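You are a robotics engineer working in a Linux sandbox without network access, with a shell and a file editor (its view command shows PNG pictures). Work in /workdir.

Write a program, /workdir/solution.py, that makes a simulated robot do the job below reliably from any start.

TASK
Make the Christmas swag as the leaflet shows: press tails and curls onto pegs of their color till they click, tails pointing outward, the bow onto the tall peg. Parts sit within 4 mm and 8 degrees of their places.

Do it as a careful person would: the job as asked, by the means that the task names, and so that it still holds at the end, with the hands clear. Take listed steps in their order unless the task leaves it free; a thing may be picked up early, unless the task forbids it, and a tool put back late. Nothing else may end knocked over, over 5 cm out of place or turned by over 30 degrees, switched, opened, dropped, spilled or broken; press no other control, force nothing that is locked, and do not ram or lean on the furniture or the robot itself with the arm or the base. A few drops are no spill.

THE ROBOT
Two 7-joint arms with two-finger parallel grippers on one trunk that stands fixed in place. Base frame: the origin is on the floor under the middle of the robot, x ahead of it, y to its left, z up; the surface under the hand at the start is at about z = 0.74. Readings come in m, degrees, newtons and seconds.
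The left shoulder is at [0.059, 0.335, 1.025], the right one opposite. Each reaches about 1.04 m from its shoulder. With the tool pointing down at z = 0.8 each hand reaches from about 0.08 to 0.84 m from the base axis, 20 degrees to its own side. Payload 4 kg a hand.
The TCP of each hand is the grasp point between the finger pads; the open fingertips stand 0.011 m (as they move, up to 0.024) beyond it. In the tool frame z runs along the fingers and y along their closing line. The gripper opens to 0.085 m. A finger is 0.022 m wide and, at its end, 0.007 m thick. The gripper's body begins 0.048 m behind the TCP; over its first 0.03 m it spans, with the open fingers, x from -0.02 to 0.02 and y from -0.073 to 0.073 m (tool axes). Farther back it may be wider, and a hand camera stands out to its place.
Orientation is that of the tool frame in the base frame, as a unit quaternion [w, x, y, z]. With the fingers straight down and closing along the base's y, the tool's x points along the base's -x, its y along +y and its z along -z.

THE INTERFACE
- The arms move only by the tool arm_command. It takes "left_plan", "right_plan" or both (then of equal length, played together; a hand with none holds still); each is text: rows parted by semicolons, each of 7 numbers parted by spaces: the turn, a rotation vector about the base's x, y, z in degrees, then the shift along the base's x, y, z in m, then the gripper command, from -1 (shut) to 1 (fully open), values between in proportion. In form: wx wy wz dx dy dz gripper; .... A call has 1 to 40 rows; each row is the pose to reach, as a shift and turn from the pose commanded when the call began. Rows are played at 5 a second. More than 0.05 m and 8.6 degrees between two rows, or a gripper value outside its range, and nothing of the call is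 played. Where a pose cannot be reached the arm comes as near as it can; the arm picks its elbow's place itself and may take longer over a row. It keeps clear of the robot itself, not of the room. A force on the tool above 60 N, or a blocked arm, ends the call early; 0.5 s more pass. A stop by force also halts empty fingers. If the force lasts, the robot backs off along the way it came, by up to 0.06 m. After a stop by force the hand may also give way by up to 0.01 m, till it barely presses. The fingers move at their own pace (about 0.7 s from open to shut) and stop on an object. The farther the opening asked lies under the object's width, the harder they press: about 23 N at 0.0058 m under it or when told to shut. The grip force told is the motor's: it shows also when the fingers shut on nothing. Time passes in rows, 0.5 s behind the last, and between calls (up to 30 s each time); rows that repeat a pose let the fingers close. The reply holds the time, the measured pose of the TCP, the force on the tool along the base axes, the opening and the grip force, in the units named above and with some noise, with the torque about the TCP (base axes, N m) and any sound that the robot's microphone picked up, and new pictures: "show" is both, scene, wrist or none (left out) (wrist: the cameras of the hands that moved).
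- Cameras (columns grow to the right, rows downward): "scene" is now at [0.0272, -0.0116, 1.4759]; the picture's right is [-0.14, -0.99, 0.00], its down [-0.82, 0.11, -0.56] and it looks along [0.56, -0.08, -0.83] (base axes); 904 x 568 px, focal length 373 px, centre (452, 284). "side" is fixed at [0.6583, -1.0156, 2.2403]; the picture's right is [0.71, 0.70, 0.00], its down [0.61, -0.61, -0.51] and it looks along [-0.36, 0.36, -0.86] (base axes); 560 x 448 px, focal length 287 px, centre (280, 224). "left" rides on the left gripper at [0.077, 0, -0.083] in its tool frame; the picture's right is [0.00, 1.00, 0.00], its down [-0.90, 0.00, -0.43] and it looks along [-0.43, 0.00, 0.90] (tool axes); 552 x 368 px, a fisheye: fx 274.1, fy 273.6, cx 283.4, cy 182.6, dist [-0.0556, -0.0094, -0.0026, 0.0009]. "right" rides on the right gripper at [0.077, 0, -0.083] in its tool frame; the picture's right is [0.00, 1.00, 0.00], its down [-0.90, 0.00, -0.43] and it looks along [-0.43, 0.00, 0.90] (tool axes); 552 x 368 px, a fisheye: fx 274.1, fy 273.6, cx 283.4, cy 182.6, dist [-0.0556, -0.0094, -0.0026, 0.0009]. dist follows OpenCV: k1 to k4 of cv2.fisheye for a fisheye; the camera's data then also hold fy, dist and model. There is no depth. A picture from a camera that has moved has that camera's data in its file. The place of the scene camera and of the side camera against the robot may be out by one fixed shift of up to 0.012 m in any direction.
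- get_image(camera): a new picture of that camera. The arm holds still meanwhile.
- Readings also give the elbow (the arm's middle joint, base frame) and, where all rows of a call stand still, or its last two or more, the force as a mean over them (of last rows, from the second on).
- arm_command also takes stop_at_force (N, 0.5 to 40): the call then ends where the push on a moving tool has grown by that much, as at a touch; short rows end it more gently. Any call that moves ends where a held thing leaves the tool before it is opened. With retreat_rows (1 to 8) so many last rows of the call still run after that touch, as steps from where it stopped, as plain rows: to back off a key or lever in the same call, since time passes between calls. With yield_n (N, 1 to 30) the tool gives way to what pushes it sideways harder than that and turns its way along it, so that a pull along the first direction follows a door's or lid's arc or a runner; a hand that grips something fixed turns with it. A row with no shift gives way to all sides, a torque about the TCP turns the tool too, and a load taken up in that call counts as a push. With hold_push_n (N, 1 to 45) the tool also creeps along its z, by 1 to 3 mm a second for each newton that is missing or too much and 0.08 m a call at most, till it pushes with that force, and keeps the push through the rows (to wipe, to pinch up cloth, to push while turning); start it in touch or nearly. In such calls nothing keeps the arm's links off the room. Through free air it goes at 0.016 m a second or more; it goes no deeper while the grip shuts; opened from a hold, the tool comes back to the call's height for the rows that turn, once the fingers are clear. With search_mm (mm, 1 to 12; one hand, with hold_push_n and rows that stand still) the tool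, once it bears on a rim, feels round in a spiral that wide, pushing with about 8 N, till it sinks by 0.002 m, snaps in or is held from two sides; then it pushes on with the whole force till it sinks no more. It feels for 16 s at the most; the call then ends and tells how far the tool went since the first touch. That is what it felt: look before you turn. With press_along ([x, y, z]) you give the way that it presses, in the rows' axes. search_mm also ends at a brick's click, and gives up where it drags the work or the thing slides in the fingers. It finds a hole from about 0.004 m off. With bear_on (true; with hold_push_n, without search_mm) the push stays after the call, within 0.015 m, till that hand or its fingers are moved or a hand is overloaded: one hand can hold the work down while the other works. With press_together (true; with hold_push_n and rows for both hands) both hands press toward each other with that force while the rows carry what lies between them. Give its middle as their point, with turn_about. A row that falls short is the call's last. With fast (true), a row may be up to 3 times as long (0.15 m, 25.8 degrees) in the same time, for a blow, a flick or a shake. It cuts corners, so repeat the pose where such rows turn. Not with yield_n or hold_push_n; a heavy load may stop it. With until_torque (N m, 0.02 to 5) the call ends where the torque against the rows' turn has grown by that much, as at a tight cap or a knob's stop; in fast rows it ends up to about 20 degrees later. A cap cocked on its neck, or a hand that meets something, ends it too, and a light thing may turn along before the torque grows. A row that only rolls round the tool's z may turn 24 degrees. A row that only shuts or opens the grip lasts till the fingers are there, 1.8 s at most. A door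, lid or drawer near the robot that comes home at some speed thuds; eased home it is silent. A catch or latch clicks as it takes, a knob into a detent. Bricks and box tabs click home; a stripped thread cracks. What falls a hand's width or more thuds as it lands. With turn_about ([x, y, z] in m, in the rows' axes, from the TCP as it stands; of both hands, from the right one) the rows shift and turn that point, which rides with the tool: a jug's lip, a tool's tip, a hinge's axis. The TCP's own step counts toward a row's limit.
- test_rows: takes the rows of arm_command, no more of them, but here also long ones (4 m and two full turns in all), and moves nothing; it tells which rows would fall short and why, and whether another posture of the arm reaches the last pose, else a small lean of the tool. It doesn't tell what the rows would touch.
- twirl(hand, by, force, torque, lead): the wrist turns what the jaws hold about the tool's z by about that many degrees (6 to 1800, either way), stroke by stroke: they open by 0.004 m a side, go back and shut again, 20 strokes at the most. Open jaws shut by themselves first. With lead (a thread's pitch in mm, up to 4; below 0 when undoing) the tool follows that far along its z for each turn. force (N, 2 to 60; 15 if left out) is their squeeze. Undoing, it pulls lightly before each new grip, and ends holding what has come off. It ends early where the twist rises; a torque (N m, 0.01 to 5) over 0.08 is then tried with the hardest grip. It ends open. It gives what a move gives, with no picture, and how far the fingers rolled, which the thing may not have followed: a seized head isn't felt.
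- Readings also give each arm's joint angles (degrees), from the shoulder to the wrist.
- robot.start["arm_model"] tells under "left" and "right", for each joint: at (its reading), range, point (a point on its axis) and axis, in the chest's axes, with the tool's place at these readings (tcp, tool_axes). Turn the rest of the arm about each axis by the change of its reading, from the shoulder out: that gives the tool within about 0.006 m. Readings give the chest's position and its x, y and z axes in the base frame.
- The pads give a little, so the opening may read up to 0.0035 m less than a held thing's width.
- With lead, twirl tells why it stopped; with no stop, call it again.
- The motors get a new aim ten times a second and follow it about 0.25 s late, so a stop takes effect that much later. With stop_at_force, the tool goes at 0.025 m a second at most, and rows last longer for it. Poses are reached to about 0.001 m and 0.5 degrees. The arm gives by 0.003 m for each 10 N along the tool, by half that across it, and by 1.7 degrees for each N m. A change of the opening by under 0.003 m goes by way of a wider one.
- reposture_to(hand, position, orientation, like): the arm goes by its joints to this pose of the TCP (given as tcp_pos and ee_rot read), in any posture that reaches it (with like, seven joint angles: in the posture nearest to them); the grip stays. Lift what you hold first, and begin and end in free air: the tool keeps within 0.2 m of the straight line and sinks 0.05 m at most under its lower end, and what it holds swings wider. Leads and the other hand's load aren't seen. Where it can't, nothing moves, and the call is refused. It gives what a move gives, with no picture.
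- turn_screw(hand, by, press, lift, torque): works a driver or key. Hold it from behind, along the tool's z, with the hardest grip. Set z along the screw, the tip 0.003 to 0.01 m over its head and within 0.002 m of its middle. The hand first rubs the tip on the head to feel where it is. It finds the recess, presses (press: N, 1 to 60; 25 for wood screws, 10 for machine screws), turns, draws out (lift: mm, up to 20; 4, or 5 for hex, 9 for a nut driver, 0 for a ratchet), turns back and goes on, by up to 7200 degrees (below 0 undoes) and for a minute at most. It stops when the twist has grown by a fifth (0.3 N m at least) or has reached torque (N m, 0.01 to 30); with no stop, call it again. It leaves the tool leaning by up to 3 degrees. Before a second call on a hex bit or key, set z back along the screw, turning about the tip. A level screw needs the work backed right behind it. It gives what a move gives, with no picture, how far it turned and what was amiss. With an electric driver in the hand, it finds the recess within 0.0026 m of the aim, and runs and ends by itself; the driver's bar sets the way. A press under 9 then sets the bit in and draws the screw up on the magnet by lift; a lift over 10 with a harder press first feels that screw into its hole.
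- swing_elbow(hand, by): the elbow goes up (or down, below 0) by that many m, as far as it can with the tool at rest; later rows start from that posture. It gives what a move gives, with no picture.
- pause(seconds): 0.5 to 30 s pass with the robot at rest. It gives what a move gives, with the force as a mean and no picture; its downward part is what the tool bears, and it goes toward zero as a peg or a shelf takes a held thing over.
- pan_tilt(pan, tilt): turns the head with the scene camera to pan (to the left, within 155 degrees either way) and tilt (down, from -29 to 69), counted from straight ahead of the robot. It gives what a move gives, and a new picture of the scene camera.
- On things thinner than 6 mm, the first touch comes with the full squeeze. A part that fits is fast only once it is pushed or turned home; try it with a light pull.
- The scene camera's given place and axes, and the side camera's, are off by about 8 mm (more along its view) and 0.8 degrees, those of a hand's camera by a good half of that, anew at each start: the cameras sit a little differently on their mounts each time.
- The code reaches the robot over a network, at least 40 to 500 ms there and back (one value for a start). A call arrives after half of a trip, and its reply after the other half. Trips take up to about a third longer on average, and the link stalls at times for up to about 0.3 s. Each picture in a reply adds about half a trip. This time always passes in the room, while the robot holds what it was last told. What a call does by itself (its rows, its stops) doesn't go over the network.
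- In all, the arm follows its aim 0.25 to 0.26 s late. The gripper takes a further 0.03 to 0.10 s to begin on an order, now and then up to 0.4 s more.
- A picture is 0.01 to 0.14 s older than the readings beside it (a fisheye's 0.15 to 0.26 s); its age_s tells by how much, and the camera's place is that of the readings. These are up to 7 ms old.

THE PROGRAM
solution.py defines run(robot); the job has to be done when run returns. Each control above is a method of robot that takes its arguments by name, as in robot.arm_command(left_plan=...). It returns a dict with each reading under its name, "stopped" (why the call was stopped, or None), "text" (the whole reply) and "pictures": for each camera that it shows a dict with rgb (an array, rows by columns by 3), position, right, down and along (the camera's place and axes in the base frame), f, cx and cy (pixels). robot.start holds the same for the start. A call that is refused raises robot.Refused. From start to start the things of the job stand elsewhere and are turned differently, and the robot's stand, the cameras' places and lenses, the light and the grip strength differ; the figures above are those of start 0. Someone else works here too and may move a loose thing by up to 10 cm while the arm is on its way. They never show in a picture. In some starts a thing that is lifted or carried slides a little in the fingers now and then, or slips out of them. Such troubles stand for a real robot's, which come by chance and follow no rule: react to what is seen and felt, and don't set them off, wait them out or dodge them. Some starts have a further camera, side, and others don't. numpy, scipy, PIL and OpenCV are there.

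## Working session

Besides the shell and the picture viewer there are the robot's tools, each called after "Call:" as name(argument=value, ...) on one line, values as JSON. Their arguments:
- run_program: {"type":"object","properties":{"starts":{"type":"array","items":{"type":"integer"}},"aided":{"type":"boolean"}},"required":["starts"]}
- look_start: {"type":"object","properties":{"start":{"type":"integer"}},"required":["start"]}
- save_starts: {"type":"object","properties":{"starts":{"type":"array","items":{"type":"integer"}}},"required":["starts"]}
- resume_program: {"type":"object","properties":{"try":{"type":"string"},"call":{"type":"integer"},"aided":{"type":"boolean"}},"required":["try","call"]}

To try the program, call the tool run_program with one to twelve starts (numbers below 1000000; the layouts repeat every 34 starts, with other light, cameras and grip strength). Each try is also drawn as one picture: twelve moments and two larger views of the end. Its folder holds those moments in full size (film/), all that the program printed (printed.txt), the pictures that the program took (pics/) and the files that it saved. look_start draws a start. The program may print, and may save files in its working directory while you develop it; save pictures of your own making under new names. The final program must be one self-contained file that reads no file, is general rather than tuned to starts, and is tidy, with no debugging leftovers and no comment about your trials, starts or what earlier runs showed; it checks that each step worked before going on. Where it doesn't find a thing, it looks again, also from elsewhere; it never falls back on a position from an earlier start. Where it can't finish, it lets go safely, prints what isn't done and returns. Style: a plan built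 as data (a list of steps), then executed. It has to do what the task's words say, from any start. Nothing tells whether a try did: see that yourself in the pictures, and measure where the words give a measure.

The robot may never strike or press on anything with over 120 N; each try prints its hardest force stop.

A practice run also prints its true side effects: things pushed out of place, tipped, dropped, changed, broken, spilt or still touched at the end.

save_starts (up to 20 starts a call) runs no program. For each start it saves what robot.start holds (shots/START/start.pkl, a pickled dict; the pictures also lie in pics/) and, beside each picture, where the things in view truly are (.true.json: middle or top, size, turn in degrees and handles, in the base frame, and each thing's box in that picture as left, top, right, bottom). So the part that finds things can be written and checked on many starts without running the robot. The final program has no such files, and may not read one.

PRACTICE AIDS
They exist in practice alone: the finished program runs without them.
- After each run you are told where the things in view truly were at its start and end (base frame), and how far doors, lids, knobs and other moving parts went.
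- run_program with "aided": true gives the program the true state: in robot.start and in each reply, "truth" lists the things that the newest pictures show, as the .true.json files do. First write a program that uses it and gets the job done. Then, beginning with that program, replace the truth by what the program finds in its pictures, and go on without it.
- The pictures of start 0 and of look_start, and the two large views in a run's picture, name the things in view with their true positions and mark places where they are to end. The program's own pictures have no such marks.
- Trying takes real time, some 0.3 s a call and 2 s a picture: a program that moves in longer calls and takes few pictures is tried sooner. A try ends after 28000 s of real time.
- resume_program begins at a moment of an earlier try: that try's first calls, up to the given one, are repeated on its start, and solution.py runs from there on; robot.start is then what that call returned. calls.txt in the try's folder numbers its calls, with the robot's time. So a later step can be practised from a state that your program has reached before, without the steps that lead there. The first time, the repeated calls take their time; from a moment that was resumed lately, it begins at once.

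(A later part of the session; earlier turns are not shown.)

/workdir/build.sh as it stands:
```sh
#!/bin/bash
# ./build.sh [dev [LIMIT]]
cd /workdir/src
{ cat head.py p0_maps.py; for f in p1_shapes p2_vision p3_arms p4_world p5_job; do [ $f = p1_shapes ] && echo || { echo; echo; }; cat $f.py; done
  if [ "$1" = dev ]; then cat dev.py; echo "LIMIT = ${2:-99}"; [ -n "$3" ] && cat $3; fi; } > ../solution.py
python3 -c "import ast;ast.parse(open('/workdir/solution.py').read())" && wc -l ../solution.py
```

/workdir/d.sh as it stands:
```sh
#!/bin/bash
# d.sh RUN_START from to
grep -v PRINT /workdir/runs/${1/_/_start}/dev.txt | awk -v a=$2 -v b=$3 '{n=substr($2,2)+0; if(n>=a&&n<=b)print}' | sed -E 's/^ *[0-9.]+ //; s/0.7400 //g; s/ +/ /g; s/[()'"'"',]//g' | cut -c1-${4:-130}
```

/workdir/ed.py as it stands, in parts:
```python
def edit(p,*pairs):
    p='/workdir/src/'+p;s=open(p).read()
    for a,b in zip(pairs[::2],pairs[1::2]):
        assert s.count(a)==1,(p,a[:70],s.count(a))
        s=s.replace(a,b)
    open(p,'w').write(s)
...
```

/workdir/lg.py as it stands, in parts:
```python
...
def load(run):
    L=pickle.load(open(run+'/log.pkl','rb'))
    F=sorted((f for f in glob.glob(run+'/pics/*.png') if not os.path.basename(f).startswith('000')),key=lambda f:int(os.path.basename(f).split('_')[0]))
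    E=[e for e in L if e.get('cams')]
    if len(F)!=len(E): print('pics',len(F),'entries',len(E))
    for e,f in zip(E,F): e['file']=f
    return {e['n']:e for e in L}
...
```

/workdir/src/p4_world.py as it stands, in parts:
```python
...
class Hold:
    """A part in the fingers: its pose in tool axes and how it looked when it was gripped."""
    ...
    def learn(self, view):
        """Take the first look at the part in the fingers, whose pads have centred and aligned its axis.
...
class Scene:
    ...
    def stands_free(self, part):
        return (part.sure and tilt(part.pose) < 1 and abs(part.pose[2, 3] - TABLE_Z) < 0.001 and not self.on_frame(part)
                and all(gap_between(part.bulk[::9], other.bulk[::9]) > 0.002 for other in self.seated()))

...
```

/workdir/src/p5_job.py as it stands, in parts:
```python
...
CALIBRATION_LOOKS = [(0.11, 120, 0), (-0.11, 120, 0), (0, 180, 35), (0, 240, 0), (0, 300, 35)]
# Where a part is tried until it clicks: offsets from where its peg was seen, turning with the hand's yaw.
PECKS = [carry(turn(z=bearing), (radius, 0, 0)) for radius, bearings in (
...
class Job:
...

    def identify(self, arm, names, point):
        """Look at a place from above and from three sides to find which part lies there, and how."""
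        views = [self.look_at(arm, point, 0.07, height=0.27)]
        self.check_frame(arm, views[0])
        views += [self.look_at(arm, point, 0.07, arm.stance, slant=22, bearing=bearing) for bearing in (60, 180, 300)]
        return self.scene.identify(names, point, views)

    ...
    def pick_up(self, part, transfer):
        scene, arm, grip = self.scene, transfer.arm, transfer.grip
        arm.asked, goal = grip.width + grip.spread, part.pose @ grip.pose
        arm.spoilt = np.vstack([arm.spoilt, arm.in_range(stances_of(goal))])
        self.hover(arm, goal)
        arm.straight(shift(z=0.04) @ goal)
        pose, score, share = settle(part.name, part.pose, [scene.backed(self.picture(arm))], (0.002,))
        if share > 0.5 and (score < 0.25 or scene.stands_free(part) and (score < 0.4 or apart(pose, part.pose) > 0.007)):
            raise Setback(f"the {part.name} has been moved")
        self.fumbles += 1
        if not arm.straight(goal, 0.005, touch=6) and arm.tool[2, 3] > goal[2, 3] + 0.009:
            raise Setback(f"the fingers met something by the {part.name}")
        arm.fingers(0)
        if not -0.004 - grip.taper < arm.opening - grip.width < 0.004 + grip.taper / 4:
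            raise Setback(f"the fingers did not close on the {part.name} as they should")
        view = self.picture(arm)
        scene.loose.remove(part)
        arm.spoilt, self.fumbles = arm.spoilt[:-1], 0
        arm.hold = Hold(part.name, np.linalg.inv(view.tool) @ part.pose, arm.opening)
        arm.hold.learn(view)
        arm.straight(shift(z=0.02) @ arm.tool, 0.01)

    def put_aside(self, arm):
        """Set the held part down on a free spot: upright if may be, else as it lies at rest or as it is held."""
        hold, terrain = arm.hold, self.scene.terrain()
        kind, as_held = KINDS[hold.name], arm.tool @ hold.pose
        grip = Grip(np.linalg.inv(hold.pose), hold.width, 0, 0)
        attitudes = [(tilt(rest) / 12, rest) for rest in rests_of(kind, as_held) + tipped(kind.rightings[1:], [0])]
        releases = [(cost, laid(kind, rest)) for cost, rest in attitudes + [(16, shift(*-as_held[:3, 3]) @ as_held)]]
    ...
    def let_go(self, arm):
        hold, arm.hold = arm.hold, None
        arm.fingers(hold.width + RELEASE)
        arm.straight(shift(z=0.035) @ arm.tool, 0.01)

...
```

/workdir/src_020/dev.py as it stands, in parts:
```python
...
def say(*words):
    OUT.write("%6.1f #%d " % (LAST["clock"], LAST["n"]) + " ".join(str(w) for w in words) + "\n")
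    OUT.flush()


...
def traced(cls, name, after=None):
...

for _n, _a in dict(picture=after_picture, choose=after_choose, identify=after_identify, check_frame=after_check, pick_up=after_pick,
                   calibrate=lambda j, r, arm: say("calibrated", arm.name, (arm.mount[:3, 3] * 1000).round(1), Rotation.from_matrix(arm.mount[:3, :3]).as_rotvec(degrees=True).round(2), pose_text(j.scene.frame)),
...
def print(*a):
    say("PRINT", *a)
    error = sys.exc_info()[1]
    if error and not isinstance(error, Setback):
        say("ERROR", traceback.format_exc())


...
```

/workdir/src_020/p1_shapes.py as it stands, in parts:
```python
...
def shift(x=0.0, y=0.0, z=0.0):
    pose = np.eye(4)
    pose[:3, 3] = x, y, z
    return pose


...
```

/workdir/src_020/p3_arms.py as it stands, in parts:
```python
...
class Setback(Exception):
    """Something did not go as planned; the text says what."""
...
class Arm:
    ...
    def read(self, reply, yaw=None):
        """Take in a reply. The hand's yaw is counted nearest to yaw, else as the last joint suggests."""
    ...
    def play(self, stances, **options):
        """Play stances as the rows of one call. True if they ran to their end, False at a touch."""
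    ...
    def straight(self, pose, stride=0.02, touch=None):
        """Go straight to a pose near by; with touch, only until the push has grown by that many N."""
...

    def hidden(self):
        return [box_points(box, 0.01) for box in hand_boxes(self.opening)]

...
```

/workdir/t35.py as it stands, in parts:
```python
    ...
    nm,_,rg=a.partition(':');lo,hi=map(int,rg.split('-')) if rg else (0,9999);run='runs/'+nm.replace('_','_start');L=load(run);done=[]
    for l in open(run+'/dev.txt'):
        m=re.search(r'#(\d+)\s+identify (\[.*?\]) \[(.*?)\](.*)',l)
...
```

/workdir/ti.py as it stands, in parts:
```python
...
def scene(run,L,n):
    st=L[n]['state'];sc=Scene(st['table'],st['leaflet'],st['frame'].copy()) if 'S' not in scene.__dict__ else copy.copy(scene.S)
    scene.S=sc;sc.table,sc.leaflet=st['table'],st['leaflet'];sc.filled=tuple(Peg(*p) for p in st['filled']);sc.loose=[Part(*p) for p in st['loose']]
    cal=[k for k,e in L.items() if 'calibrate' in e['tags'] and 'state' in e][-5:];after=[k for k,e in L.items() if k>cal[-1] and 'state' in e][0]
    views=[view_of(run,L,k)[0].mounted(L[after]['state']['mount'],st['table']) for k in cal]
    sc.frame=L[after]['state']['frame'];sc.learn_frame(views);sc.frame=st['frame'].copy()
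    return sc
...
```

```bash
cd /workdir && python3 - <<'E'
import pickle,numpy as np,glob,collections
W=collections.defaultdict(list)
for r in glob.glob('runs/020_start*'):
    for e in pickle.load(open(r+'/log.pkl','rb')):
        st=e.get('state')
        if st and st['hold'] and 'push_home' not in e['tags']: W[st['hold'][0]].append(e[st['arm']+'_mean force'][2])
for k,v in W.items(): print(k,len(v),np.median(v).round(2),np.std(v).round(2))
E
python3 - <<'E'
from ed import *
edit('p3_arms.py','''    def hidden(self):''','''    def weight(self):
        self.play([self.stance] * 20)
        return -self.reply[self.name + "_mean force"][2]

    def hidden(self):''')
edit('p5_job.py',
'''        arm.asked, goal = grip.width + grip.spread, part.pose @ grip.pose
        arm.spoilt =''','''        arm.asked, goal, free = grip.width + grip.spread, part.pose @ grip.pose, scene.stands_free(part)
        arm.spoilt =''',
"(score < 0.25 or scene.stands_free(part) and (score","(score < 0.25 or free and (score",
'''        arm.spoilt, self.fumbles = arm.spoilt[:-1], 0
        arm.hold = Hold(''','''        arm.hold = Hold(''',
'''        arm.hold.learn(view)
        arm.straight(shift(z=0.02) @ arm.tool, 0.01)
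''','''        arm.hold.learn(view)
        arm.straight(shift(z=0.02) @ arm.tool, 0.01)
        if not free and arm.weight() > HEAVIEST:
            arm.straight(view.tool, 0.004, touch=4)
            scene.lost_at = part.middle
            self.let_go(arm)
            raise Setback(f"something else came along with the {part.name}")
        arm.spoilt, self.fumbles = arm.spoilt[:-1], 0
''',
'''# Where a part is tried until''','''# More than any one part weighs, in N.
HEAVIEST = 0.8
# Where a part is tried until''')
E
grep -n "def learn" -B2 -A3 src/p4_world.py | head -3
```

```text
dotted tail 123 -0.03 0.15
striped tail 133 -0.06 0.15
red curl 175 -0.08 0.28
jute curl 101 -0.09 0.18
bow 46 -0.33 0.15
150-        return carry(self.pose, KINDS[self.name].bulk[::7])
151-
152:    def learn(self, view):
```

```bash
cd /workdir && python3 - <<'E'
from ed import *
edit('p3_arms.py',"[self.stance] * 20","[self.stance] * 8")
edit('p5_job.py',"HEAVIEST = 0.8","HEAVIEST = 0.6")
edit('dev.py',"for _n, _a in dict(","traced(Arm, 'weight', lambda arm, r: say('  weight', r))\nfor _n, _a in dict(")
E
cat > ck.py <<'E'
# ck.py RUN : setbacks and clicks of each start
import sys,glob,re
for r in sorted(glob.glob('/workdir/runs/%s_start*'%sys.argv[1])):
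    t=open(r+'/dev.txt').read()
    print(r.split('start')[1],'snaps',t.count('SNAP'),'pecks',sum(int(x) for x in re.findall(r'touches (\d+)',t)),'stage',t.count('STAGE'),'resc',t.count('RESCUE'),'id',t.count('identify'),'w',re.findall(r'weight (\S+)',t),'ERR'*t.count('ERROR'),[('#'+n+' '+re.sub(r'the |\d+|;.*','',x)[:38]) for n,x in re.findall(r'#(\d+) SETBACK (.*)',t)][:8])
E
rm -rf src_021; cp -r src src_021; ./build.sh dev 99
```

```text
2359 ../solution.py
```

Call:
run_program(starts=[45,49,56,53,59,60,61,62,65,67,35,38])

```text
start 45: the program ran to its end; ended at 1966 s after 932 calls; force stops 0; side effects: none; picture: runs/021_start45/film.png
truly, at the start (base frame, m): wire tree frame middle [0.448, -0.069, 0.763], turned -89.0 degrees; dotted ribbon tails middle [0.322, 0.355, 0.757], turned 6.0 degrees; dotted ribbon tails middle [0.272, 0.523, 0.757], turned -111.0 degrees; dotted ribbon tails middle [0.545, 0.292, 0.757], turned 8.0 degrees; dotted ribbon tails middle [0.53, 0.556, 0.757], turned -20.0 degrees; striped ribbon tails middle [0.31, -0.429, 0.757], turned -104.0 degrees; striped ribbon tails middle [0.328, -0.607, 0.757], turned 9.0 degrees; striped ribbon tails middle [0.461, -0.505, 0.757], turned -4.0 degrees; striped ribbon tails middle [0.504, -0.665, 0.757], turned 4.0 degrees; jute curl bundle middle [0.58, 0.421, 0.779], turned 67.0 degrees; jute curl bundle middle [0.407, 0.24, 0.779], turned 97.0 degrees; jute curl bundle middle [0.688, 0.382, 0.779], turned -132.0 degrees; jute curl bundle middle [0.78, 0.441, 0.779], turned 43.0 degrees; red mesh curl bundle middle [0.581, -0.424, 0.779], turned 172.0 degrees; red mesh curl bundle middle [0.613, -0.572, 0.779], turned -3.0 degrees; red mesh curl bundle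 middle [0.491, -0.379, 0.779], turned -73.0 degrees
truly, at the end (base frame, m): wire tree frame middle [0.448, -0.068, 0.763], turned -90.0 degrees; dotted ribbon tails middle [0.282, 0.08, 0.765], turned -169.0 degrees; dotted ribbon tails middle [0.348, -0.195, 0.765], turned -170.0 degrees; dotted ribbon tails middle [0.613, 0.082, 0.765], turned -10.0 degrees; dotted ribbon tails middle [0.55, -0.193, 0.765], turned -9.0 degrees; striped ribbon tails middle [0.45, -0.345, 0.765], turned -89.0 degrees; striped ribbon tails middle [0.447, 0.181, 0.765], turned 90.0 degrees; striped ribbon tails middle [0.585, -0.042, 0.765], turned -10.0 degrees; striped ribbon tails middle [0.311, -0.042, 0.765], turned -171.0 degrees; jute curl bundle middle [0.448, -0.027, 0.787], turned 90.0 degrees; jute curl bundle middle [0.449, -0.244, 0.787], turned -90.0 degrees; jute curl bundle middle [0.448, -0.102, 0.787], turned 179.0 degrees; jute curl bundle middle [0.449, -0.177, 0.787], turned 0.0 degrees; red mesh curl bundle middle [0.387, -0.067, 0.787], turned -180.0 degrees; red mesh curl bundle middle [0.372, 0.003, 0.787], turned 0.0 degrees; red mesh curl bundle middle [0.524, 0.004, 0.787], turned 89.0 degrees
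snaps 19 setbacks 6 clock 1965.8 real 2849 cpu 406

start 49: the program ran to its end; ended at 1483 s after 732 calls; force stops 0; side effects: none; picture: runs/021_start49/film.png
truly, at the start (base frame, m): wire tree frame middle [0.495, 0.081, 0.763], turned -89.0 degrees; dotted ribbon tails middle [0.345, 0.557, 0.757], turned -145.0 degrees; dotted ribbon tails middle [0.354, 0.771, 0.757], turned -57.0 degrees; dotted ribbon tails middle [0.52, 0.575, 0.757], turned 5.0 degrees; dotted ribbon tails middle [0.551, 0.748, 0.757], turned -55.0 degrees; striped ribbon tails middle [0.346, -0.276, 0.757], turned -40.0 degrees; striped ribbon tails middle [0.378, -0.471, 0.757], turned -10.0 degrees; striped ribbon tails middle [0.524, -0.288, 0.757], turned -9.0 degrees; striped ribbon tails middle [0.526, -0.46, 0.757], turned 4.0 degrees; jute curl bundle middle [0.589, 0.448, 0.779], turned -179.0 degrees; jute curl bundle middle [0.68, 0.693, 0.779], turned -175.0 degrees; jute curl bundle middle [0.697, 0.397, 0.779], turned -76.0 degrees; jute curl bundle middle [0.764, 0.603, 0.779], turned -164.0 degrees; red mesh curl bundle middle [0.726, -0.293, 0.779], turned -98.0 degrees; red mesh curl bundle middle [0.749, -0.378, 0.779], turned -114.0 degrees; red mesh curl bundle middle [0.644, -0.463, 0.779], turned 156.0 degrees
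truly, at the end (base frame, m): wire tree frame middle [0.476, 0.079, 0.763], turned -89.0 degrees; dotted ribbon tails middle [0.308, 0.226, 0.765], turned -170.0 degrees; dotted ribbon tails middle [0.376, -0.049, 0.765], turned -169.0 degrees; dotted ribbon tails middle [0.64, 0.23, 0.765], turned -9.0 degrees; dotted ribbon tails middle [0.578, -0.046, 0.765], turned -9.0 degrees; striped ribbon tails middle [0.473, 0.328, 0.765], turned 90.0 degrees; striped ribbon tails middle [0.479, -0.198, 0.765], turned -89.0 degrees; striped ribbon tails middle [0.339, 0.103, 0.765], turned -169.0 degrees; striped ribbon tails middle [0.612, 0.106, 0.765], turned -9.0 degrees; jute curl bundle middle [0.475, 0.12, 0.787], turned 180.0 degrees; jute curl bundle middle [0.477, -0.03, 0.787], turned -179.0 degrees; jute curl bundle middle [0.476, 0.045, 0.787], turned -90.0 degrees; jute curl bundle middle [0.478, -0.097, 0.787], turned 91.0 degrees; red mesh curl bundle middle [0.399, 0.149, 0.787], turned 180.0 degrees; red mesh curl bundle middle [0.415, 0.08, 0.787], turned -90.0 degrees; red mesh curl bundle middle [0.551, 0.151, 0.787], turned 180.0 degrees
snaps 19 setbacks 3 clock 1483.2 real 2162 cpu 228

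start 56: the program ran to its end; ended at 1419 s after 651 calls; force stops 0; side effects: none; picture: runs/021_start56/film.png
truly, at the start (base frame, m): wire tree frame middle [0.434, 0.099, 0.763], turned 95.0 degrees; dotted ribbon tails middle [0.324, 0.555, 0.757], turned -2.0 degrees; dotted ribbon tails middle [0.305, 0.732, 0.757], turned -37.0 degrees; dotted ribbon tails middle [0.453, 0.48, 0.757], turned -1.0 degrees; dotted ribbon tails middle [0.467, 0.653, 0.757], turned -2.0 degrees; striped ribbon tails middle [0.294, -0.309, 0.757], turned -68.0 degrees; striped ribbon tails middle [0.333, -0.487, 0.757], turned 5.0 degrees; striped ribbon tails middle [0.483, -0.351, 0.757], turned 6.0 degrees; striped ribbon tails middle [0.468, -0.528, 0.757], turned 0.0 degrees; jute curl bundle middle [0.57, 0.683, 0.779], turned -172.0 degrees; jute curl bundle middle [0.654, 0.711, 0.779], turned -74.0 degrees; jute curl bundle middle [0.762, 0.517, 0.779], turned 85.0 degrees; jute curl bundle middle [0.58, 0.596, 0.779], turned 73.0 degrees; red mesh curl bundle middle [0.717, -0.363, 0.779], turned -169.0 degrees; red mesh curl bundle middle [0.424, -0.221, 0.779], turned 7.0 degrees; red mesh curl bundle middle [0.677, -0.25, 0.779], turned -7.0 degrees
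truly, at the end (base frame, m): wire tree frame middle [0.417, 0.104, 0.763], turned 94.0 degrees; dotted ribbon tails middle [0.307, 0.222, 0.765], turned 175.0 degrees; dotted ribbon tails middle [0.508, 0.238, 0.765], turned 14.0 degrees; dotted ribbon tails middle [0.593, -0.031, 0.765], turned 15.0 degrees; dotted ribbon tails middle [0.263, -0.057, 0.765], turned 175.0 degrees; striped ribbon tails middle [0.396, 0.38, 0.765], turned 94.0 degrees; striped ribbon tails middle [0.555, 0.089, 0.765], turned 15.0 degrees; striped ribbon tails middle [0.283, 0.067, 0.765], turned 175.0 degrees; striped ribbon tails middle [0.437, -0.144, 0.765], turned -85.0 degrees; jute curl bundle middle [0.415, 0.138, 0.787], turned 94.0 degrees; jute curl bundle middle [0.404, 0.279, 0.787], turned 4.0 degrees; jute curl bundle middle [0.409, 0.213, 0.787], turned 4.0 degrees; jute curl bundle middle [0.42, 0.063, 0.787], turned 4.0 degrees; red mesh curl bundle middle [0.498, 0.039, 0.787], turned -176.0 degrees; red mesh curl bundle middle [0.347, 0.027, 0.787], turned -176.0 degrees; red mesh curl bundle middle [0.356, 0.098, 0.787], turned 3.0 degrees
snaps 19 setbacks 0 clock 1418.5 real 2009 cpu 189

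start 53: the program ran to its end; ended at 1448 s after 604 calls; force stops 0; side effects: none; picture: runs/021_start53/film.png
truly, at the start (base frame, m): wire tree frame middle [0.505, 0.001, 0.763], turned -90.0 degrees; dotted ribbon tails middle [0.359, 0.356, 0.757], turned -111.0 degrees; dotted ribbon tails middle [0.353, 0.599, 0.757], turned -47.0 degrees; dotted ribbon tails middle [0.607, 0.398, 0.757], turned 89.0 degrees; dotted ribbon tails middle [0.657, 0.577, 0.757], turned 109.0 degrees; striped ribbon tails middle [0.362, -0.412, 0.757], turned -159.0 degrees; striped ribbon tails middle [0.347, -0.605, 0.757], turned -52.0 degrees; striped ribbon tails middle [0.524, -0.435, 0.757], turned 1.0 degrees; striped ribbon tails middle [0.552, -0.609, 0.757], turned -14.0 degrees; jute curl bundle middle [0.795, 0.595, 0.779], turned -44.0 degrees; jute curl bundle middle [0.817, 0.482, 0.779], turned -120.0 degrees; jute curl bundle middle [0.492, 0.374, 0.779], turned -131.0 degrees; jute curl bundle middle [0.72, 0.372, 0.779], turned -110.0 degrees; red mesh curl bundle middle [0.655, -0.385, 0.779], turned -102.0 degrees; red mesh curl bundle middle [0.825, -0.463, 0.779], turned -55.0 degrees; red mesh curl bundle middle [0.699, -0.531, 0.779], turned 119.0 degrees
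truly, at the end (base frame, m): wire tree frame middle [0.507, -0.002, 0.763], turned -89.0 degrees; dotted ribbon tails middle [0.609, -0.127, 0.765], turned -9.0 degrees; dotted ribbon tails middle [0.407, -0.13, 0.765], turned -169.0 degrees; dotted ribbon tails middle [0.67, 0.149, 0.765], turned -9.0 degrees; dotted ribbon tails middle [0.339, 0.144, 0.765], turned -169.0 degrees; striped ribbon tails middle [0.51, -0.279, 0.765], turned -90.0 degrees; striped ribbon tails middle [0.37, 0.022, 0.765], turned -170.0 degrees; striped ribbon tails middle [0.643, 0.025, 0.765], turned -10.0 degrees; striped ribbon tails middle [0.504, 0.247, 0.765], turned 90.0 degrees; jute curl bundle middle [0.509, -0.178, 0.787], turned 179.0 degrees; jute curl bundle middle [0.508, -0.111, 0.787], turned 180.0 degrees; jute curl bundle middle [0.507, -0.036, 0.787], turned -179.0 degrees; jute curl bundle middle [0.506, 0.039, 0.787], turned -90.0 degrees; red mesh curl bundle middle [0.43, 0.068, 0.787], turned -90.0 degrees; red mesh curl bundle middle [0.564, -0.07, 0.787], turned -90.0 degrees; red mesh curl bundle middle [0.446, -0.002, 0.787], turned 180.0 degrees
snaps 19 setbacks 0 clock 1447.9 real 2065 cpu 189

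start 59: the program ran to its end; ended at 1348 s after 650 calls; force stops 0; side effects: none; picture: runs/021_start59/film.png
truly, at the start (base frame, m): wire tree frame middle [0.495, -0.051, 0.763], turned -90.0 degrees; dotted ribbon tails middle [0.287, 0.387, 0.757], turned -168.0 degrees; dotted ribbon tails middle [0.316, 0.541, 0.757], turned 95.0 degrees; dotted ribbon tails middle [0.43, 0.363, 0.757], turned 1.0 degrees; dotted ribbon tails middle [0.497, 0.539, 0.757], turned 133.0 degrees; striped ribbon tails middle [0.27, -0.405, 0.757], turned 56.0 degrees; striped ribbon tails middle [0.306, -0.617, 0.757], turned -14.0 degrees; striped ribbon tails middle [0.453, -0.509, 0.757], turned 0.0 degrees; striped ribbon tails middle [0.45, -0.673, 0.757], turned -3.0 degrees; jute curl bundle middle [0.603, 0.413, 0.779], turned 8.0 degrees; jute curl bundle middle [0.714, 0.266, 0.779], turned 173.0 degrees; jute curl bundle middle [0.563, 0.322, 0.779], turned -55.0 degrees; jute curl bundle middle [0.477, 0.248, 0.779], turned -102.0 degrees; red mesh curl bundle middle [0.634, -0.551, 0.779], turned -85.0 degrees; red mesh curl bundle middle [0.635, -0.454, 0.779], turned 149.0 degrees; red mesh curl bundle middle [0.649, -0.353, 0.779], turned 36.0 degrees
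truly, at the end (base frame, m): wire tree frame middle [0.483, -0.051, 0.763], turned -91.0 degrees; dotted ribbon tails middle [0.381, -0.176, 0.765], turned -171.0 degrees; dotted ribbon tails middle [0.583, -0.178, 0.765], turned -11.0 degrees; dotted ribbon tails middle [0.651, 0.096, 0.765], turned -10.0 degrees; dotted ribbon tails middle [0.319, 0.1, 0.765], turned -171.0 degrees; striped ribbon tails middle [0.481, -0.328, 0.765], turned -90.0 degrees; striped ribbon tails middle [0.347, -0.024, 0.765], turned -171.0 degrees; striped ribbon tails middle [0.486, 0.198, 0.765], turned 89.0 degrees; striped ribbon tails middle [0.621, -0.026, 0.765], turned -10.0 degrees; jute curl bundle middle [0.482, -0.16, 0.787], turned -1.0 degrees; jute curl bundle middle [0.484, -0.01, 0.787], turned -180.0 degrees; jute curl bundle middle [0.483, -0.085, 0.787], turned -92.0 degrees; jute curl bundle middle [0.481, -0.227, 0.787], turned -92.0 degrees; red mesh curl bundle middle [0.422, -0.049, 0.787], turned -91.0 degrees; red mesh curl bundle middle [0.544, -0.05, 0.787], turned 179.0 degrees; red mesh curl bundle middle [0.539, -0.12, 0.787], turned -1.0 degrees
snaps 19 setbacks 1 clock 1348.2 real 2011 cpu 189

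start 60: the program ran to its end; ended at 1280 s after 637 calls; force stops 0; side effects: none; picture: runs/021_start60/film.png
truly, at the start (base frame, m): wire tree frame middle [0.503, 0.159, 0.763], turned -89.0 degrees; dotted ribbon tails middle [0.308, 0.5, 0.757], turned 64.0 degrees; dotted ribbon tails middle [0.339, 0.725, 0.757], turned -117.0 degrees; dotted ribbon tails middle [0.46, 0.554, 0.757], turned 2.0 degrees; dotted ribbon tails middle [0.618, 0.772, 0.757], turned 84.0 degrees; striped ribbon tails middle [0.298, -0.212, 0.757], turned 121.0 degrees; striped ribbon tails middle [0.334, -0.474, 0.757], turned 95.0 degrees; striped ribbon tails middle [0.466, -0.32, 0.757], turned -23.0 degrees; striped ribbon tails middle [0.535, -0.488, 0.757], turned 4.0 degrees; jute curl bundle middle [0.786, 0.516, 0.779], turned 77.0 degrees; jute curl bundle middle [0.618, 0.653, 0.779], turned 119.0 degrees; jute curl bundle middle [0.595, 0.562, 0.779], turned 72.0 degrees; jute curl bundle middle [0.702, 0.521, 0.779], turned -142.0 degrees; red mesh curl bundle middle [0.724, -0.519, 0.779], turned 60.0 degrees; red mesh curl bundle middle [0.596, -0.284, 0.779], turned -48.0 degrees; red mesh curl bundle middle [0.46, -0.155, 0.779], turned -17.0 degrees
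truly, at the end (base frame, m): wire tree frame middle [0.509, 0.149, 0.763], turned -89.0 degrees; dotted ribbon tails middle [0.612, 0.025, 0.765], turned -10.0 degrees; dotted ribbon tails middle [0.41, 0.022, 0.765], turned -169.0 degrees; dotted ribbon tails middle [0.673, 0.301, 0.765], turned -9.0 degrees; dotted ribbon tails middle [0.342, 0.296, 0.765], turned -168.0 degrees; striped ribbon tails middle [0.646, 0.177, 0.765], turned -9.0 degrees; striped ribbon tails middle [0.513, -0.127, 0.765], turned -90.0 degrees; striped ribbon tails middle [0.506, 0.399, 0.765], turned 90.0 degrees; striped ribbon tails middle [0.372, 0.174, 0.765], turned -169.0 degrees; jute curl bundle middle [0.512, -0.026, 0.787], turned 1.0 degrees; jute curl bundle middle [0.509, 0.191, 0.787], turned 91.0 degrees; jute curl bundle middle [0.51, 0.116, 0.787], turned 0.0 degrees; jute curl bundle middle [0.511, 0.041, 0.787], turned -179.0 degrees; red mesh curl bundle middle [0.454, 0.08, 0.787], turned 89.0 degrees; red mesh curl bundle middle [0.448, 0.15, 0.787], turned 0.0 degrees; red mesh curl bundle middle [0.584, 0.222, 0.787], turned 179.0 degrees
snaps 19 setbacks 1 clock 1280.0 real 1906 cpu 192

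start 61: the program ran to its end; ended at 1590 s after 675 calls; force stops 0; side effects: none; picture: runs/021_start61/film.png
truly, at the start (base frame, m): wire tree frame middle [0.487, 0.072, 0.763], turned -90.0 degrees; dotted ribbon tails middle [0.326, 0.456, 0.757], turned -4.0 degrees; dotted ribbon tails middle [0.318, 0.636, 0.757], turned -22.0 degrees; dotted ribbon tails middle [0.493, 0.442, 0.757], turned 5.0 degrees; dotted ribbon tails middle [0.462, 0.596, 0.757], turned -4.0 degrees; striped ribbon tails middle [0.288, -0.291, 0.757], turned -36.0 degrees; striped ribbon tails middle [0.285, -0.572, 0.757], turned 26.0 degrees; striped ribbon tails middle [0.478, -0.397, 0.757], turned 5.0 degrees; striped ribbon tails middle [0.561, -0.558, 0.757], turned 79.0 degrees; jute curl bundle middle [0.571, 0.583, 0.779], turned -150.0 degrees; jute curl bundle middle [0.623, 0.375, 0.779], turned 115.0 degrees; jute curl bundle middle [0.68, 0.467, 0.779], turned -50.0 degrees; jute curl bundle middle [0.675, 0.601, 0.779], turned 145.0 degrees; red mesh curl bundle middle [0.685, -0.492, 0.779], turned 26.0 degrees; red mesh curl bundle middle [0.473, -0.271, 0.779], turned -90.0 degrees; red mesh curl bundle middle [0.6, -0.249, 0.779], turned -77.0 degrees
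truly, at the end (base frame, m): wire tree frame middle [0.483, 0.082, 0.763], turned -91.0 degrees; dotted ribbon tails middle [0.381, -0.043, 0.765], turned -170.0 degrees; dotted ribbon tails middle [0.32, 0.232, 0.765], turned -170.0 degrees; dotted ribbon tails middle [0.583, -0.045, 0.765], turned -10.0 degrees; dotted ribbon tails middle [0.651, 0.229, 0.765], turned -10.0 degrees; striped ribbon tails middle [0.48, -0.195, 0.765], turned -90.0 degrees; striped ribbon tails middle [0.347, 0.109, 0.765], turned -170.0 degrees; striped ribbon tails middle [0.621, 0.106, 0.765], turned -10.0 degrees; striped ribbon tails middle [0.487, 0.331, 0.765], turned 90.0 degrees; jute curl bundle middle [0.482, -0.027, 0.787], turned 178.0 degrees; jute curl bundle middle [0.484, 0.123, 0.787], turned 89.0 degrees; jute curl bundle middle [0.483, 0.048, 0.787], turned -92.0 degrees; jute curl bundle middle [0.481, -0.094, 0.787], turned 89.0 degrees; red mesh curl bundle middle [0.561, 0.152, 0.787], turned -1.0 degrees; red mesh curl bundle middle [0.409, 0.154, 0.787], turned 179.0 degrees; red mesh curl bundle middle [0.426, 0.014, 0.787], turned -2.0 degrees
snaps 19 setbacks 2 clock 1590.1 real 2185 cpu 230

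start 62: the program ran to its end; ended at 1319 s after 608 calls; force stops 0; side effects: none; picture: runs/021_start62/film.png
truly, at the start (base frame, m): wire tree frame middle [0.474, 0.013, 0.763], turned -90.0 degrees; dotted ribbon tails middle [0.293, 0.378, 0.757], turned 50.0 degrees; dotted ribbon tails middle [0.37, 0.585, 0.757], turned 5.0 degrees; dotted ribbon tails middle [0.469, 0.367, 0.757], turned -1.0 degrees; dotted ribbon tails middle [0.529, 0.564, 0.757], turned -100.0 degrees; striped ribbon tails middle [0.306, -0.437, 0.757], turned 5.0 degrees; striped ribbon tails middle [0.318, -0.595, 0.757], turned 79.0 degrees; striped ribbon tails middle [0.437, -0.373, 0.757], turned -2.0 degrees; striped ribbon tails middle [0.467, -0.616, 0.757], turned 0.0 degrees; jute curl bundle middle [0.597, 0.32, 0.779], turned 22.0 degrees; jute curl bundle middle [0.609, 0.449, 0.779], turned -84.0 degrees; jute curl bundle middle [0.765, 0.366, 0.779], turned -38.0 degrees; jute curl bundle middle [0.751, 0.58, 0.779], turned 18.0 degrees; red mesh curl bundle middle [0.326, -0.315, 0.779], turned 78.0 degrees; red mesh curl bundle middle [0.576, -0.407, 0.779], turned 89.0 degrees; red mesh curl bundle middle [0.586, -0.541, 0.779], turned -38.0 degrees
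truly, at the end (base frame, m): wire tree frame middle [0.465, 0.0, 0.763], turned -91.0 degrees; dotted ribbon tails middle [0.564, -0.127, 0.765], turned -11.0 degrees; dotted ribbon tails middle [0.302, 0.152, 0.765], turned -170.0 degrees; dotted ribbon tails middle [0.633, 0.147, 0.765], turned -11.0 degrees; dotted ribbon tails middle [0.362, -0.124, 0.765], turned -171.0 degrees; striped ribbon tails middle [0.46, -0.276, 0.765], turned -92.0 degrees; striped ribbon tails middle [0.329, 0.029, 0.765], turned -172.0 degrees; striped ribbon tails middle [0.602, 0.023, 0.765], turned -12.0 degrees; striped ribbon tails middle [0.47, 0.25, 0.765], turned 88.0 degrees; jute curl bundle middle [0.465, -0.033, 0.787], turned -2.0 degrees; jute curl bundle middle [0.466, 0.042, 0.787], turned -91.0 degrees; jute curl bundle middle [0.463, -0.108, 0.787], turned -92.0 degrees; jute curl bundle middle [0.462, -0.175, 0.787], turned -91.0 degrees; red mesh curl bundle middle [0.408, -0.067, 0.787], turned 179.0 degrees; red mesh curl bundle middle [0.542, 0.07, 0.787], turned 88.0 degrees; red mesh curl bundle middle [0.526, 0.001, 0.787], turned -1.0 degrees
snaps 19 setbacks 0 clock 1318.7 real 1932 cpu 189

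start 65: the program ran to its end; ended at 1269 s after 623 calls; force stops 0; side effects: none; picture: runs/021_start65/film.png
truly, at the start (base frame, m): wire tree frame middle [0.422, 0.018, 0.763], turned -94.0 degrees; dotted ribbon tails middle [0.325, 0.419, 0.757], turned 9.0 degrees; dotted ribbon tails middle [0.311, 0.591, 0.757], turned -41.0 degrees; dotted ribbon tails middle [0.458, 0.412, 0.757], turned -1.0 degrees; dotted ribbon tails middle [0.458, 0.575, 0.757], turned 0.0 degrees; striped ribbon tails middle [0.286, -0.356, 0.757], turned -51.0 degrees; striped ribbon tails middle [0.308, -0.588, 0.757], turned 8.0 degrees; striped ribbon tails middle [0.489, -0.458, 0.757], turned 2.0 degrees; striped ribbon tails middle [0.455, -0.615, 0.757], turned 2.0 degrees; jute curl bundle middle [0.569, 0.367, 0.779], turned 15.0 degrees; jute curl bundle middle [0.827, 0.354, 0.779], turned -116.0 degrees; jute curl bundle middle [0.563, 0.504, 0.779], turned -164.0 degrees; jute curl bundle middle [0.729, 0.33, 0.779], turned 132.0 degrees; red mesh curl bundle middle [0.532, -0.298, 0.779], turned -162.0 degrees; red mesh curl bundle middle [0.415, -0.292, 0.779], turned -87.0 degrees; red mesh curl bundle middle [0.642, -0.354, 0.779], turned -68.0 degrees
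truly, at the end (base frame, m): wire tree frame middle [0.427, 0.02, 0.763], turned -93.0 degrees; dotted ribbon tails middle [0.52, -0.112, 0.765], turned -13.0 degrees; dotted ribbon tails middle [0.318, -0.1, 0.765], turned -173.0 degrees; dotted ribbon tails middle [0.271, 0.178, 0.765], turned -173.0 degrees; dotted ribbon tails middle [0.601, 0.158, 0.765], turned -14.0 degrees; striped ribbon tails middle [0.41, -0.256, 0.765], turned -94.0 degrees; striped ribbon tails middle [0.292, 0.054, 0.765], turned -173.0 degrees; striped ribbon tails middle [0.565, 0.037, 0.765], turned -14.0 degrees; striped ribbon tails middle [0.442, 0.269, 0.765], turned 86.0 degrees; jute curl bundle middle [0.429, 0.061, 0.787], turned -5.0 degrees; jute curl bundle middle [0.416, -0.156, 0.787], turned 176.0 degrees; jute curl bundle middle [0.425, -0.014, 0.787], turned 176.0 degrees; jute curl bundle middle [0.42, -0.089, 0.787], turned 86.0 degrees; red mesh curl bundle middle [0.355, 0.096, 0.787], turned 174.0 degrees; red mesh curl bundle middle [0.507, 0.086, 0.787], turned 176.0 degrees; red mesh curl bundle middle [0.366, 0.025, 0.787], turned -4.0 degrees
snaps 19 setbacks 1 clock 1268.9 real 1893 cpu 184

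start 67: the program ran to its end; ended at 1303 s after 655 calls; force stops 0; side effects: none; picture: runs/021_start67/film.png
truly, at the start (base frame, m): wire tree frame middle [0.435, 0.03, 0.763], turned 90.0 degrees; dotted ribbon tails middle [0.36, 0.449, 0.757], turned 90.0 degrees; dotted ribbon tails middle [0.394, 0.613, 0.757], turned 81.0 degrees; dotted ribbon tails middle [0.511, 0.435, 0.757], turned 8.0 degrees; dotted ribbon tails middle [0.6, 0.6, 0.757], turned -117.0 degrees; striped ribbon tails middle [0.345, -0.351, 0.757], turned 60.0 degrees; striped ribbon tails middle [0.36, -0.539, 0.757], turned 157.0 degrees; striped ribbon tails middle [0.515, -0.327, 0.757], turned -15.0 degrees; striped ribbon tails middle [0.529, -0.51, 0.757], turned 5.0 degrees; jute curl bundle middle [0.646, 0.348, 0.779], turned 62.0 degrees; jute curl bundle middle [0.354, 0.34, 0.779], turned -106.0 degrees; jute curl bundle middle [0.635, 0.071, 0.779], turned -179.0 degrees; jute curl bundle middle [0.637, 0.212, 0.779], turned 102.0 degrees; red mesh curl bundle middle [0.647, -0.097, 0.779], turned 102.0 degrees; red mesh curl bundle middle [0.654, -0.275, 0.779], turned 163.0 degrees; red mesh curl bundle middle [0.751, -0.448, 0.779], turned -27.0 degrees
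truly, at the end (base frame, m): wire tree frame middle [0.418, 0.036, 0.763], turned 90.0 degrees; dotted ribbon tails middle [0.317, 0.161, 0.765], turned 171.0 degrees; dotted ribbon tails middle [0.584, -0.113, 0.765], turned 10.0 degrees; dotted ribbon tails middle [0.253, -0.114, 0.765], turned 170.0 degrees; dotted ribbon tails middle [0.519, 0.162, 0.765], turned 10.0 degrees; striped ribbon tails middle [0.555, 0.01, 0.765], turned 10.0 degrees; striped ribbon tails middle [0.418, 0.312, 0.765], turned 90.0 degrees; striped ribbon tails middle [0.419, -0.214, 0.765], turned -90.0 degrees; striped ribbon tails middle [0.282, 0.009, 0.765], turned 171.0 degrees; jute curl bundle middle [0.418, 0.211, 0.787], turned 0.0 degrees; jute curl bundle middle [0.418, -0.006, 0.787], turned -1.0 degrees; jute curl bundle middle [0.418, 0.069, 0.787], turned -180.0 degrees; jute curl bundle middle [0.418, 0.144, 0.787], turned 90.0 degrees; red mesh curl bundle middle [0.474, 0.104, 0.787], turned -90.0 degrees; red mesh curl bundle middle [0.494, -0.035, 0.787], turned 179.0 degrees; red mesh curl bundle middle [0.357, 0.034, 0.787], turned -1.0 degrees
snaps 19 setbacks 0 clock 1303.2 real 1956 cpu 176

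start 35: the program ran to its end; ended at 1679 s after 760 calls; force stops 0; side effects: none; picture: runs/021_start35/film.png
truly, at the start (base frame, m): wire tree frame middle [0.482, 0.053, 0.763], turned -88.0 degrees; dotted ribbon tails middle [0.278, 0.39, 0.757], turned 1.0 degrees; dotted ribbon tails middle [0.246, 0.573, 0.757], turned 70.0 degrees; dotted ribbon tails middle [0.408, 0.415, 0.757], turned 0.0 degrees; dotted ribbon tails middle [0.454, 0.573, 0.757], turned -111.0 degrees; striped ribbon tails middle [0.261, -0.444, 0.757], turned 6.0 degrees; striped ribbon tails middle [0.265, -0.602, 0.757], turned -87.0 degrees; striped ribbon tails middle [0.39, -0.466, 0.757], turned -2.0 degrees; striped ribbon tails middle [0.423, -0.626, 0.757], turned 86.0 degrees; jute curl bundle middle [0.585, 0.382, 0.779], turned 147.0 degrees; jute curl bundle middle [0.53, 0.462, 0.779], turned -90.0 degrees; jute curl bundle middle [0.735, 0.395, 0.779], turned 45.0 degrees; jute curl bundle middle [0.602, 0.564, 0.779], turned 48.0 degrees; red mesh curl bundle middle [0.264, -0.156, 0.779], turned -76.0 degrees; red mesh curl bundle middle [0.254, -0.257, 0.779], turned 42.0 degrees; red mesh curl bundle middle [0.419, -0.308, 0.779], turned 19.0 degrees
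truly, at the end (base frame, m): wire tree frame middle [0.47, 0.049, 0.763], turned -87.0 degrees; dotted ribbon tails middle [0.296, 0.187, 0.765], turned -166.0 degrees; dotted ribbon tails middle [0.626, 0.208, 0.765], turned -6.0 degrees; dotted ribbon tails middle [0.377, -0.083, 0.765], turned -166.0 degrees; dotted ribbon tails middle [0.578, -0.071, 0.765], turned -6.0 degrees; striped ribbon tails middle [0.488, -0.227, 0.765], turned -85.0 degrees; striped ribbon tails middle [0.332, 0.066, 0.765], turned -165.0 degrees; striped ribbon tails middle [0.605, 0.084, 0.765], turned -6.0 degrees; striped ribbon tails middle [0.455, 0.298, 0.765], turned 94.0 degrees; jute curl bundle middle [0.477, -0.059, 0.787], turned 94.0 degrees; jute curl bundle middle [0.467, 0.091, 0.787], turned -87.0 degrees; jute curl bundle middle [0.481, -0.126, 0.787], turned 2.0 degrees; jute curl bundle middle [0.472, 0.016, 0.787], turned 3.0 degrees; red mesh curl bundle middle [0.542, 0.125, 0.787], turned -88.0 degrees; red mesh curl bundle middle [0.418, -0.023, 0.787], turned 92.0 degrees; red mesh curl bundle middle [0.53, -0.016, 0.787], turned 5.0 degrees
snaps 19 setbacks 3 clock 1678.5 real 2402 cpu 247

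start 38: the program ran to its end; ended at 1320 s after 663 calls; force stops 0; side effects: none; picture: runs/021_start38/film.png
truly, at the start (base frame, m): wire tree frame middle [0.545, 0.049, 0.763], turned -90.0 degrees; dotted ribbon tails middle [0.352, 0.479, 0.757], turned 2.0 degrees; dotted ribbon tails middle [0.397, 0.634, 0.757], turned -174.0 degrees; dotted ribbon tails middle [0.536, 0.416, 0.757], turned -110.0 degrees; dotted ribbon tails middle [0.566, 0.606, 0.757], turned -66.0 degrees; striped ribbon tails middle [0.37, -0.38, 0.757], turned -169.0 degrees; striped ribbon tails middle [0.347, -0.571, 0.757], turned -52.0 degrees; striped ribbon tails middle [0.508, -0.395, 0.757], turned 0.0 degrees; striped ribbon tails middle [0.548, -0.555, 0.757], turned 8.0 degrees; jute curl bundle middle [0.772, 0.443, 0.779], turned 91.0 degrees; jute curl bundle middle [0.337, 0.344, 0.779], turned -101.0 degrees; jute curl bundle middle [0.694, 0.434, 0.779], turned -105.0 degrees; jute curl bundle middle [0.761, 0.528, 0.779], turned -115.0 degrees; red mesh curl bundle middle [0.614, -0.319, 0.779], turned 121.0 degrees; red mesh curl bundle middle [0.899, -0.505, 0.779], turned -35.0 degrees; red mesh curl bundle middle [0.466, -0.251, 0.779], turned 11.0 degrees
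truly, at the end (base frame, m): wire tree frame middle [0.502, 0.059, 0.763], turned -89.0 degrees; dotted ribbon tails middle [0.606, -0.064, 0.765], turned -8.0 degrees; dotted ribbon tails middle [0.404, -0.069, 0.765], turned -169.0 degrees; dotted ribbon tails middle [0.333, 0.204, 0.765], turned -168.0 degrees; dotted ribbon tails middle [0.664, 0.212, 0.765], turned -9.0 degrees; striped ribbon tails middle [0.509, -0.217, 0.765], turned -88.0 degrees; striped ribbon tails middle [0.365, 0.082, 0.765], turned -168.0 degrees; striped ribbon tails middle [0.638, 0.089, 0.765], turned -8.0 degrees; striped ribbon tails middle [0.496, 0.309, 0.765], turned 91.0 degrees; jute curl bundle middle [0.506, -0.116, 0.787], turned 0.0 degrees; jute curl bundle middle [0.503, 0.026, 0.787], turned -90.0 degrees; jute curl bundle middle [0.501, 0.101, 0.787], turned -89.0 degrees; jute curl bundle middle [0.505, -0.049, 0.787], turned -179.0 degrees; red mesh curl bundle middle [0.56, -0.008, 0.787], turned 91.0 degrees; red mesh curl bundle middle [0.448, -0.01, 0.787], turned -89.0 degrees; red mesh curl bundle middle [0.576, 0.133, 0.787], turned -180.0 degrees
snaps 19 setbacks 0 clock 1319.8 real 1959 cpu 183
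```

```bash
cd /workdir; ./build.sh >/dev/null; python3 ck.py 021; ls runs/021_start45 runs/021_start45/film; python3 -c "
from PIL import Image;import glob
for f in ['runs/021_start45/film.png']+sorted(glob.glob('runs/021_start45/film/*'))[-3:]: print(f,Image.open(f).size)"
```

```text
35 snaps 19 pecks 29 stage 4 resc 0 id 2 w ['0.1', '0.07']  ['#182 dotted tail slipped out of fingers', '#211 left arm fell short', '#710 tall peg is not to be seen']
38 snaps 19 pecks 33 stage 3 resc 0 id 0 w []  []
45 snaps 19 pecks 27 stage 7 resc 2 id 6 w ['0.14', '0.23', '0.02']  ['#182 fingers met something by dotted tail', '#242 striped tail met something above its p', '#246 stopped in row  (right hand): arm was ', '#250 stopped in row  (right hand): arm was ', '#254 stopped in row  (right hand): arm was ', '#679 jute curl slipped out of fingers']
49 snaps 19 pecks 40 stage 1 resc 1 id 2 w ['-0.02']  ['#415 fingers did not close on jute curl as ', '#438 left arm fell short', '#691 tall peg is not to be seen']
53 snaps 19 pecks 21 stage 3 resc 0 id 0 w []  []
56 snaps 19 pecks 29 stage 2 resc 1 id 0 w []  []
59 snaps 19 pecks 24 stage 3 resc 0 id 0 w []  ['#614 tall peg is not to be seen']
60 snaps 19 pecks 28 stage 2 resc 0 id 1 w []  ['#166 dotted tail has been moved']
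61 snaps 19 pecks 24 stage 3 resc 0 id 2 w ['0.13']  ['#457 red curl has been moved', '#633 tall peg is not to be seen']
62 snaps 19 pecks 25 stage 3 resc 0 id 0 w []  []
65 snaps 19 pecks 21 stage 2 resc 0 id 0 w []  ['#581 tall peg is not to be seen']
67 snaps 19 pecks 37 stage 3 resc 0 id 0 w []  []
runs/021_start45:
calls.txt
dev.txt
film
film.png
log.pkl
pics
printed.txt
solution.py

runs/021_start45/film:
00_0s.png
01_58s.png
02_118s.png
03_194s.png
04_306s.png
05_471s.png
06_762s.png
07_956s.png
08_1177s.png
09_1450s.png
10_1784s.png
11_1966s.png
runs/021_start45/film.png (1280, 1000)
runs/021_start45/film/09_1450s.png (640, 400)
runs/021_start45/film/10_1784s.png (640, 400)
runs/021_start45/film/11_1966s.png (640, 400)
```

```bash
cd /workdir; python3 s.py 021_45 170 300 | cut -c1-1800; echo; ./d.sh 021_45 236 258 260 | grep -E "!!|SETB|frame" | cut -c1-230 | head -12; echo; ./d.sh 021_59 600 650 120
```

```text
#241 frame True 0.4486 -0.0825 y-89.7 t0 0.0015 0.0000 -0.0006 y5.1 t1
#242 SETBACK the striped tail met something above its peg
#246 !! arm_command stopped in row 7 right hand: the arm was blocked hand on something outside; the commanded pose is now the measured one None []
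#246 SETBACK stopped in row 7 right hand: the arm was blocked hand on something outside; the commanded pose is now the measured one
#250 !! arm_command stopped in row 7 right hand: the arm was blocked hand on something outside; the commanded pose is now the measured one None []
#250 SETBACK stopped in row 7 right hand: the arm was blocked hand on something outside; the commanded pose is now the measured one
#254 !! arm_command stopped in row 7 right hand: the arm was blocked hand on something outside; the commanded pose is now the measured one None []
#254 SETBACK stopped in row 7 right hand: the arm was blocked hand on something outside; the commanded pose is now the measured one

#602 sought 0.4821 -0.0633 y-91.0 t0
#605 frame None 0.4821 -0.0633 y-91.0 t0 0.0000 0.0031 0.0004 y-0.9 t1
#608 sought 0.4821 -0.0633 y-91.0 t0
#611 frame None 0.4821 -0.0633 y-91.0 t0 0.0000 0.0031 0.0004 y-0.9 t1
#614 sought 0.4821 -0.0633 y-91.0 t0
#614 SETBACK the tall peg is not to be seen
#621 set down bow0.6703 -0.4012 0.7410 y-134.7 t0 s0.00
#624 stock 1 short {}
#627 choose r bow0.6684 -0.4000 y-134.8 t0 s0.91 c0.1 tw [129. 136.] ln -0.0 -0.0 
#634 held w0.0299 -0.0017 0.0000 -0.0001 y0.1 t0
#637 frame None 0.4829 -0.0639 y-90.8 t0 -0.0017 0.0000 -0.0001 y0.1 t0
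#639 frame True 0.4814 -0.0641 y-90.8 t0 -0.0017 0.0000 -0.0001 y0.1 t0
#642 frame None 0.4814 -0.0641 y-90.8 t0 -0.0017 0.0000 -0.0001 y0.1 t0
#648 SNAP 19 touches 1
#648 STEP clear the handsTraceback (most recent call last):
  File "/workdir/s.py", line 17, in <module>
    if 'SNAP' in t and re.match(r'#\d+ [lr] ',out[-1]) and 'STAGE' not in out[-1]: out.pop()
                                              ~~~^^^^
IndexError: list index out of range
```

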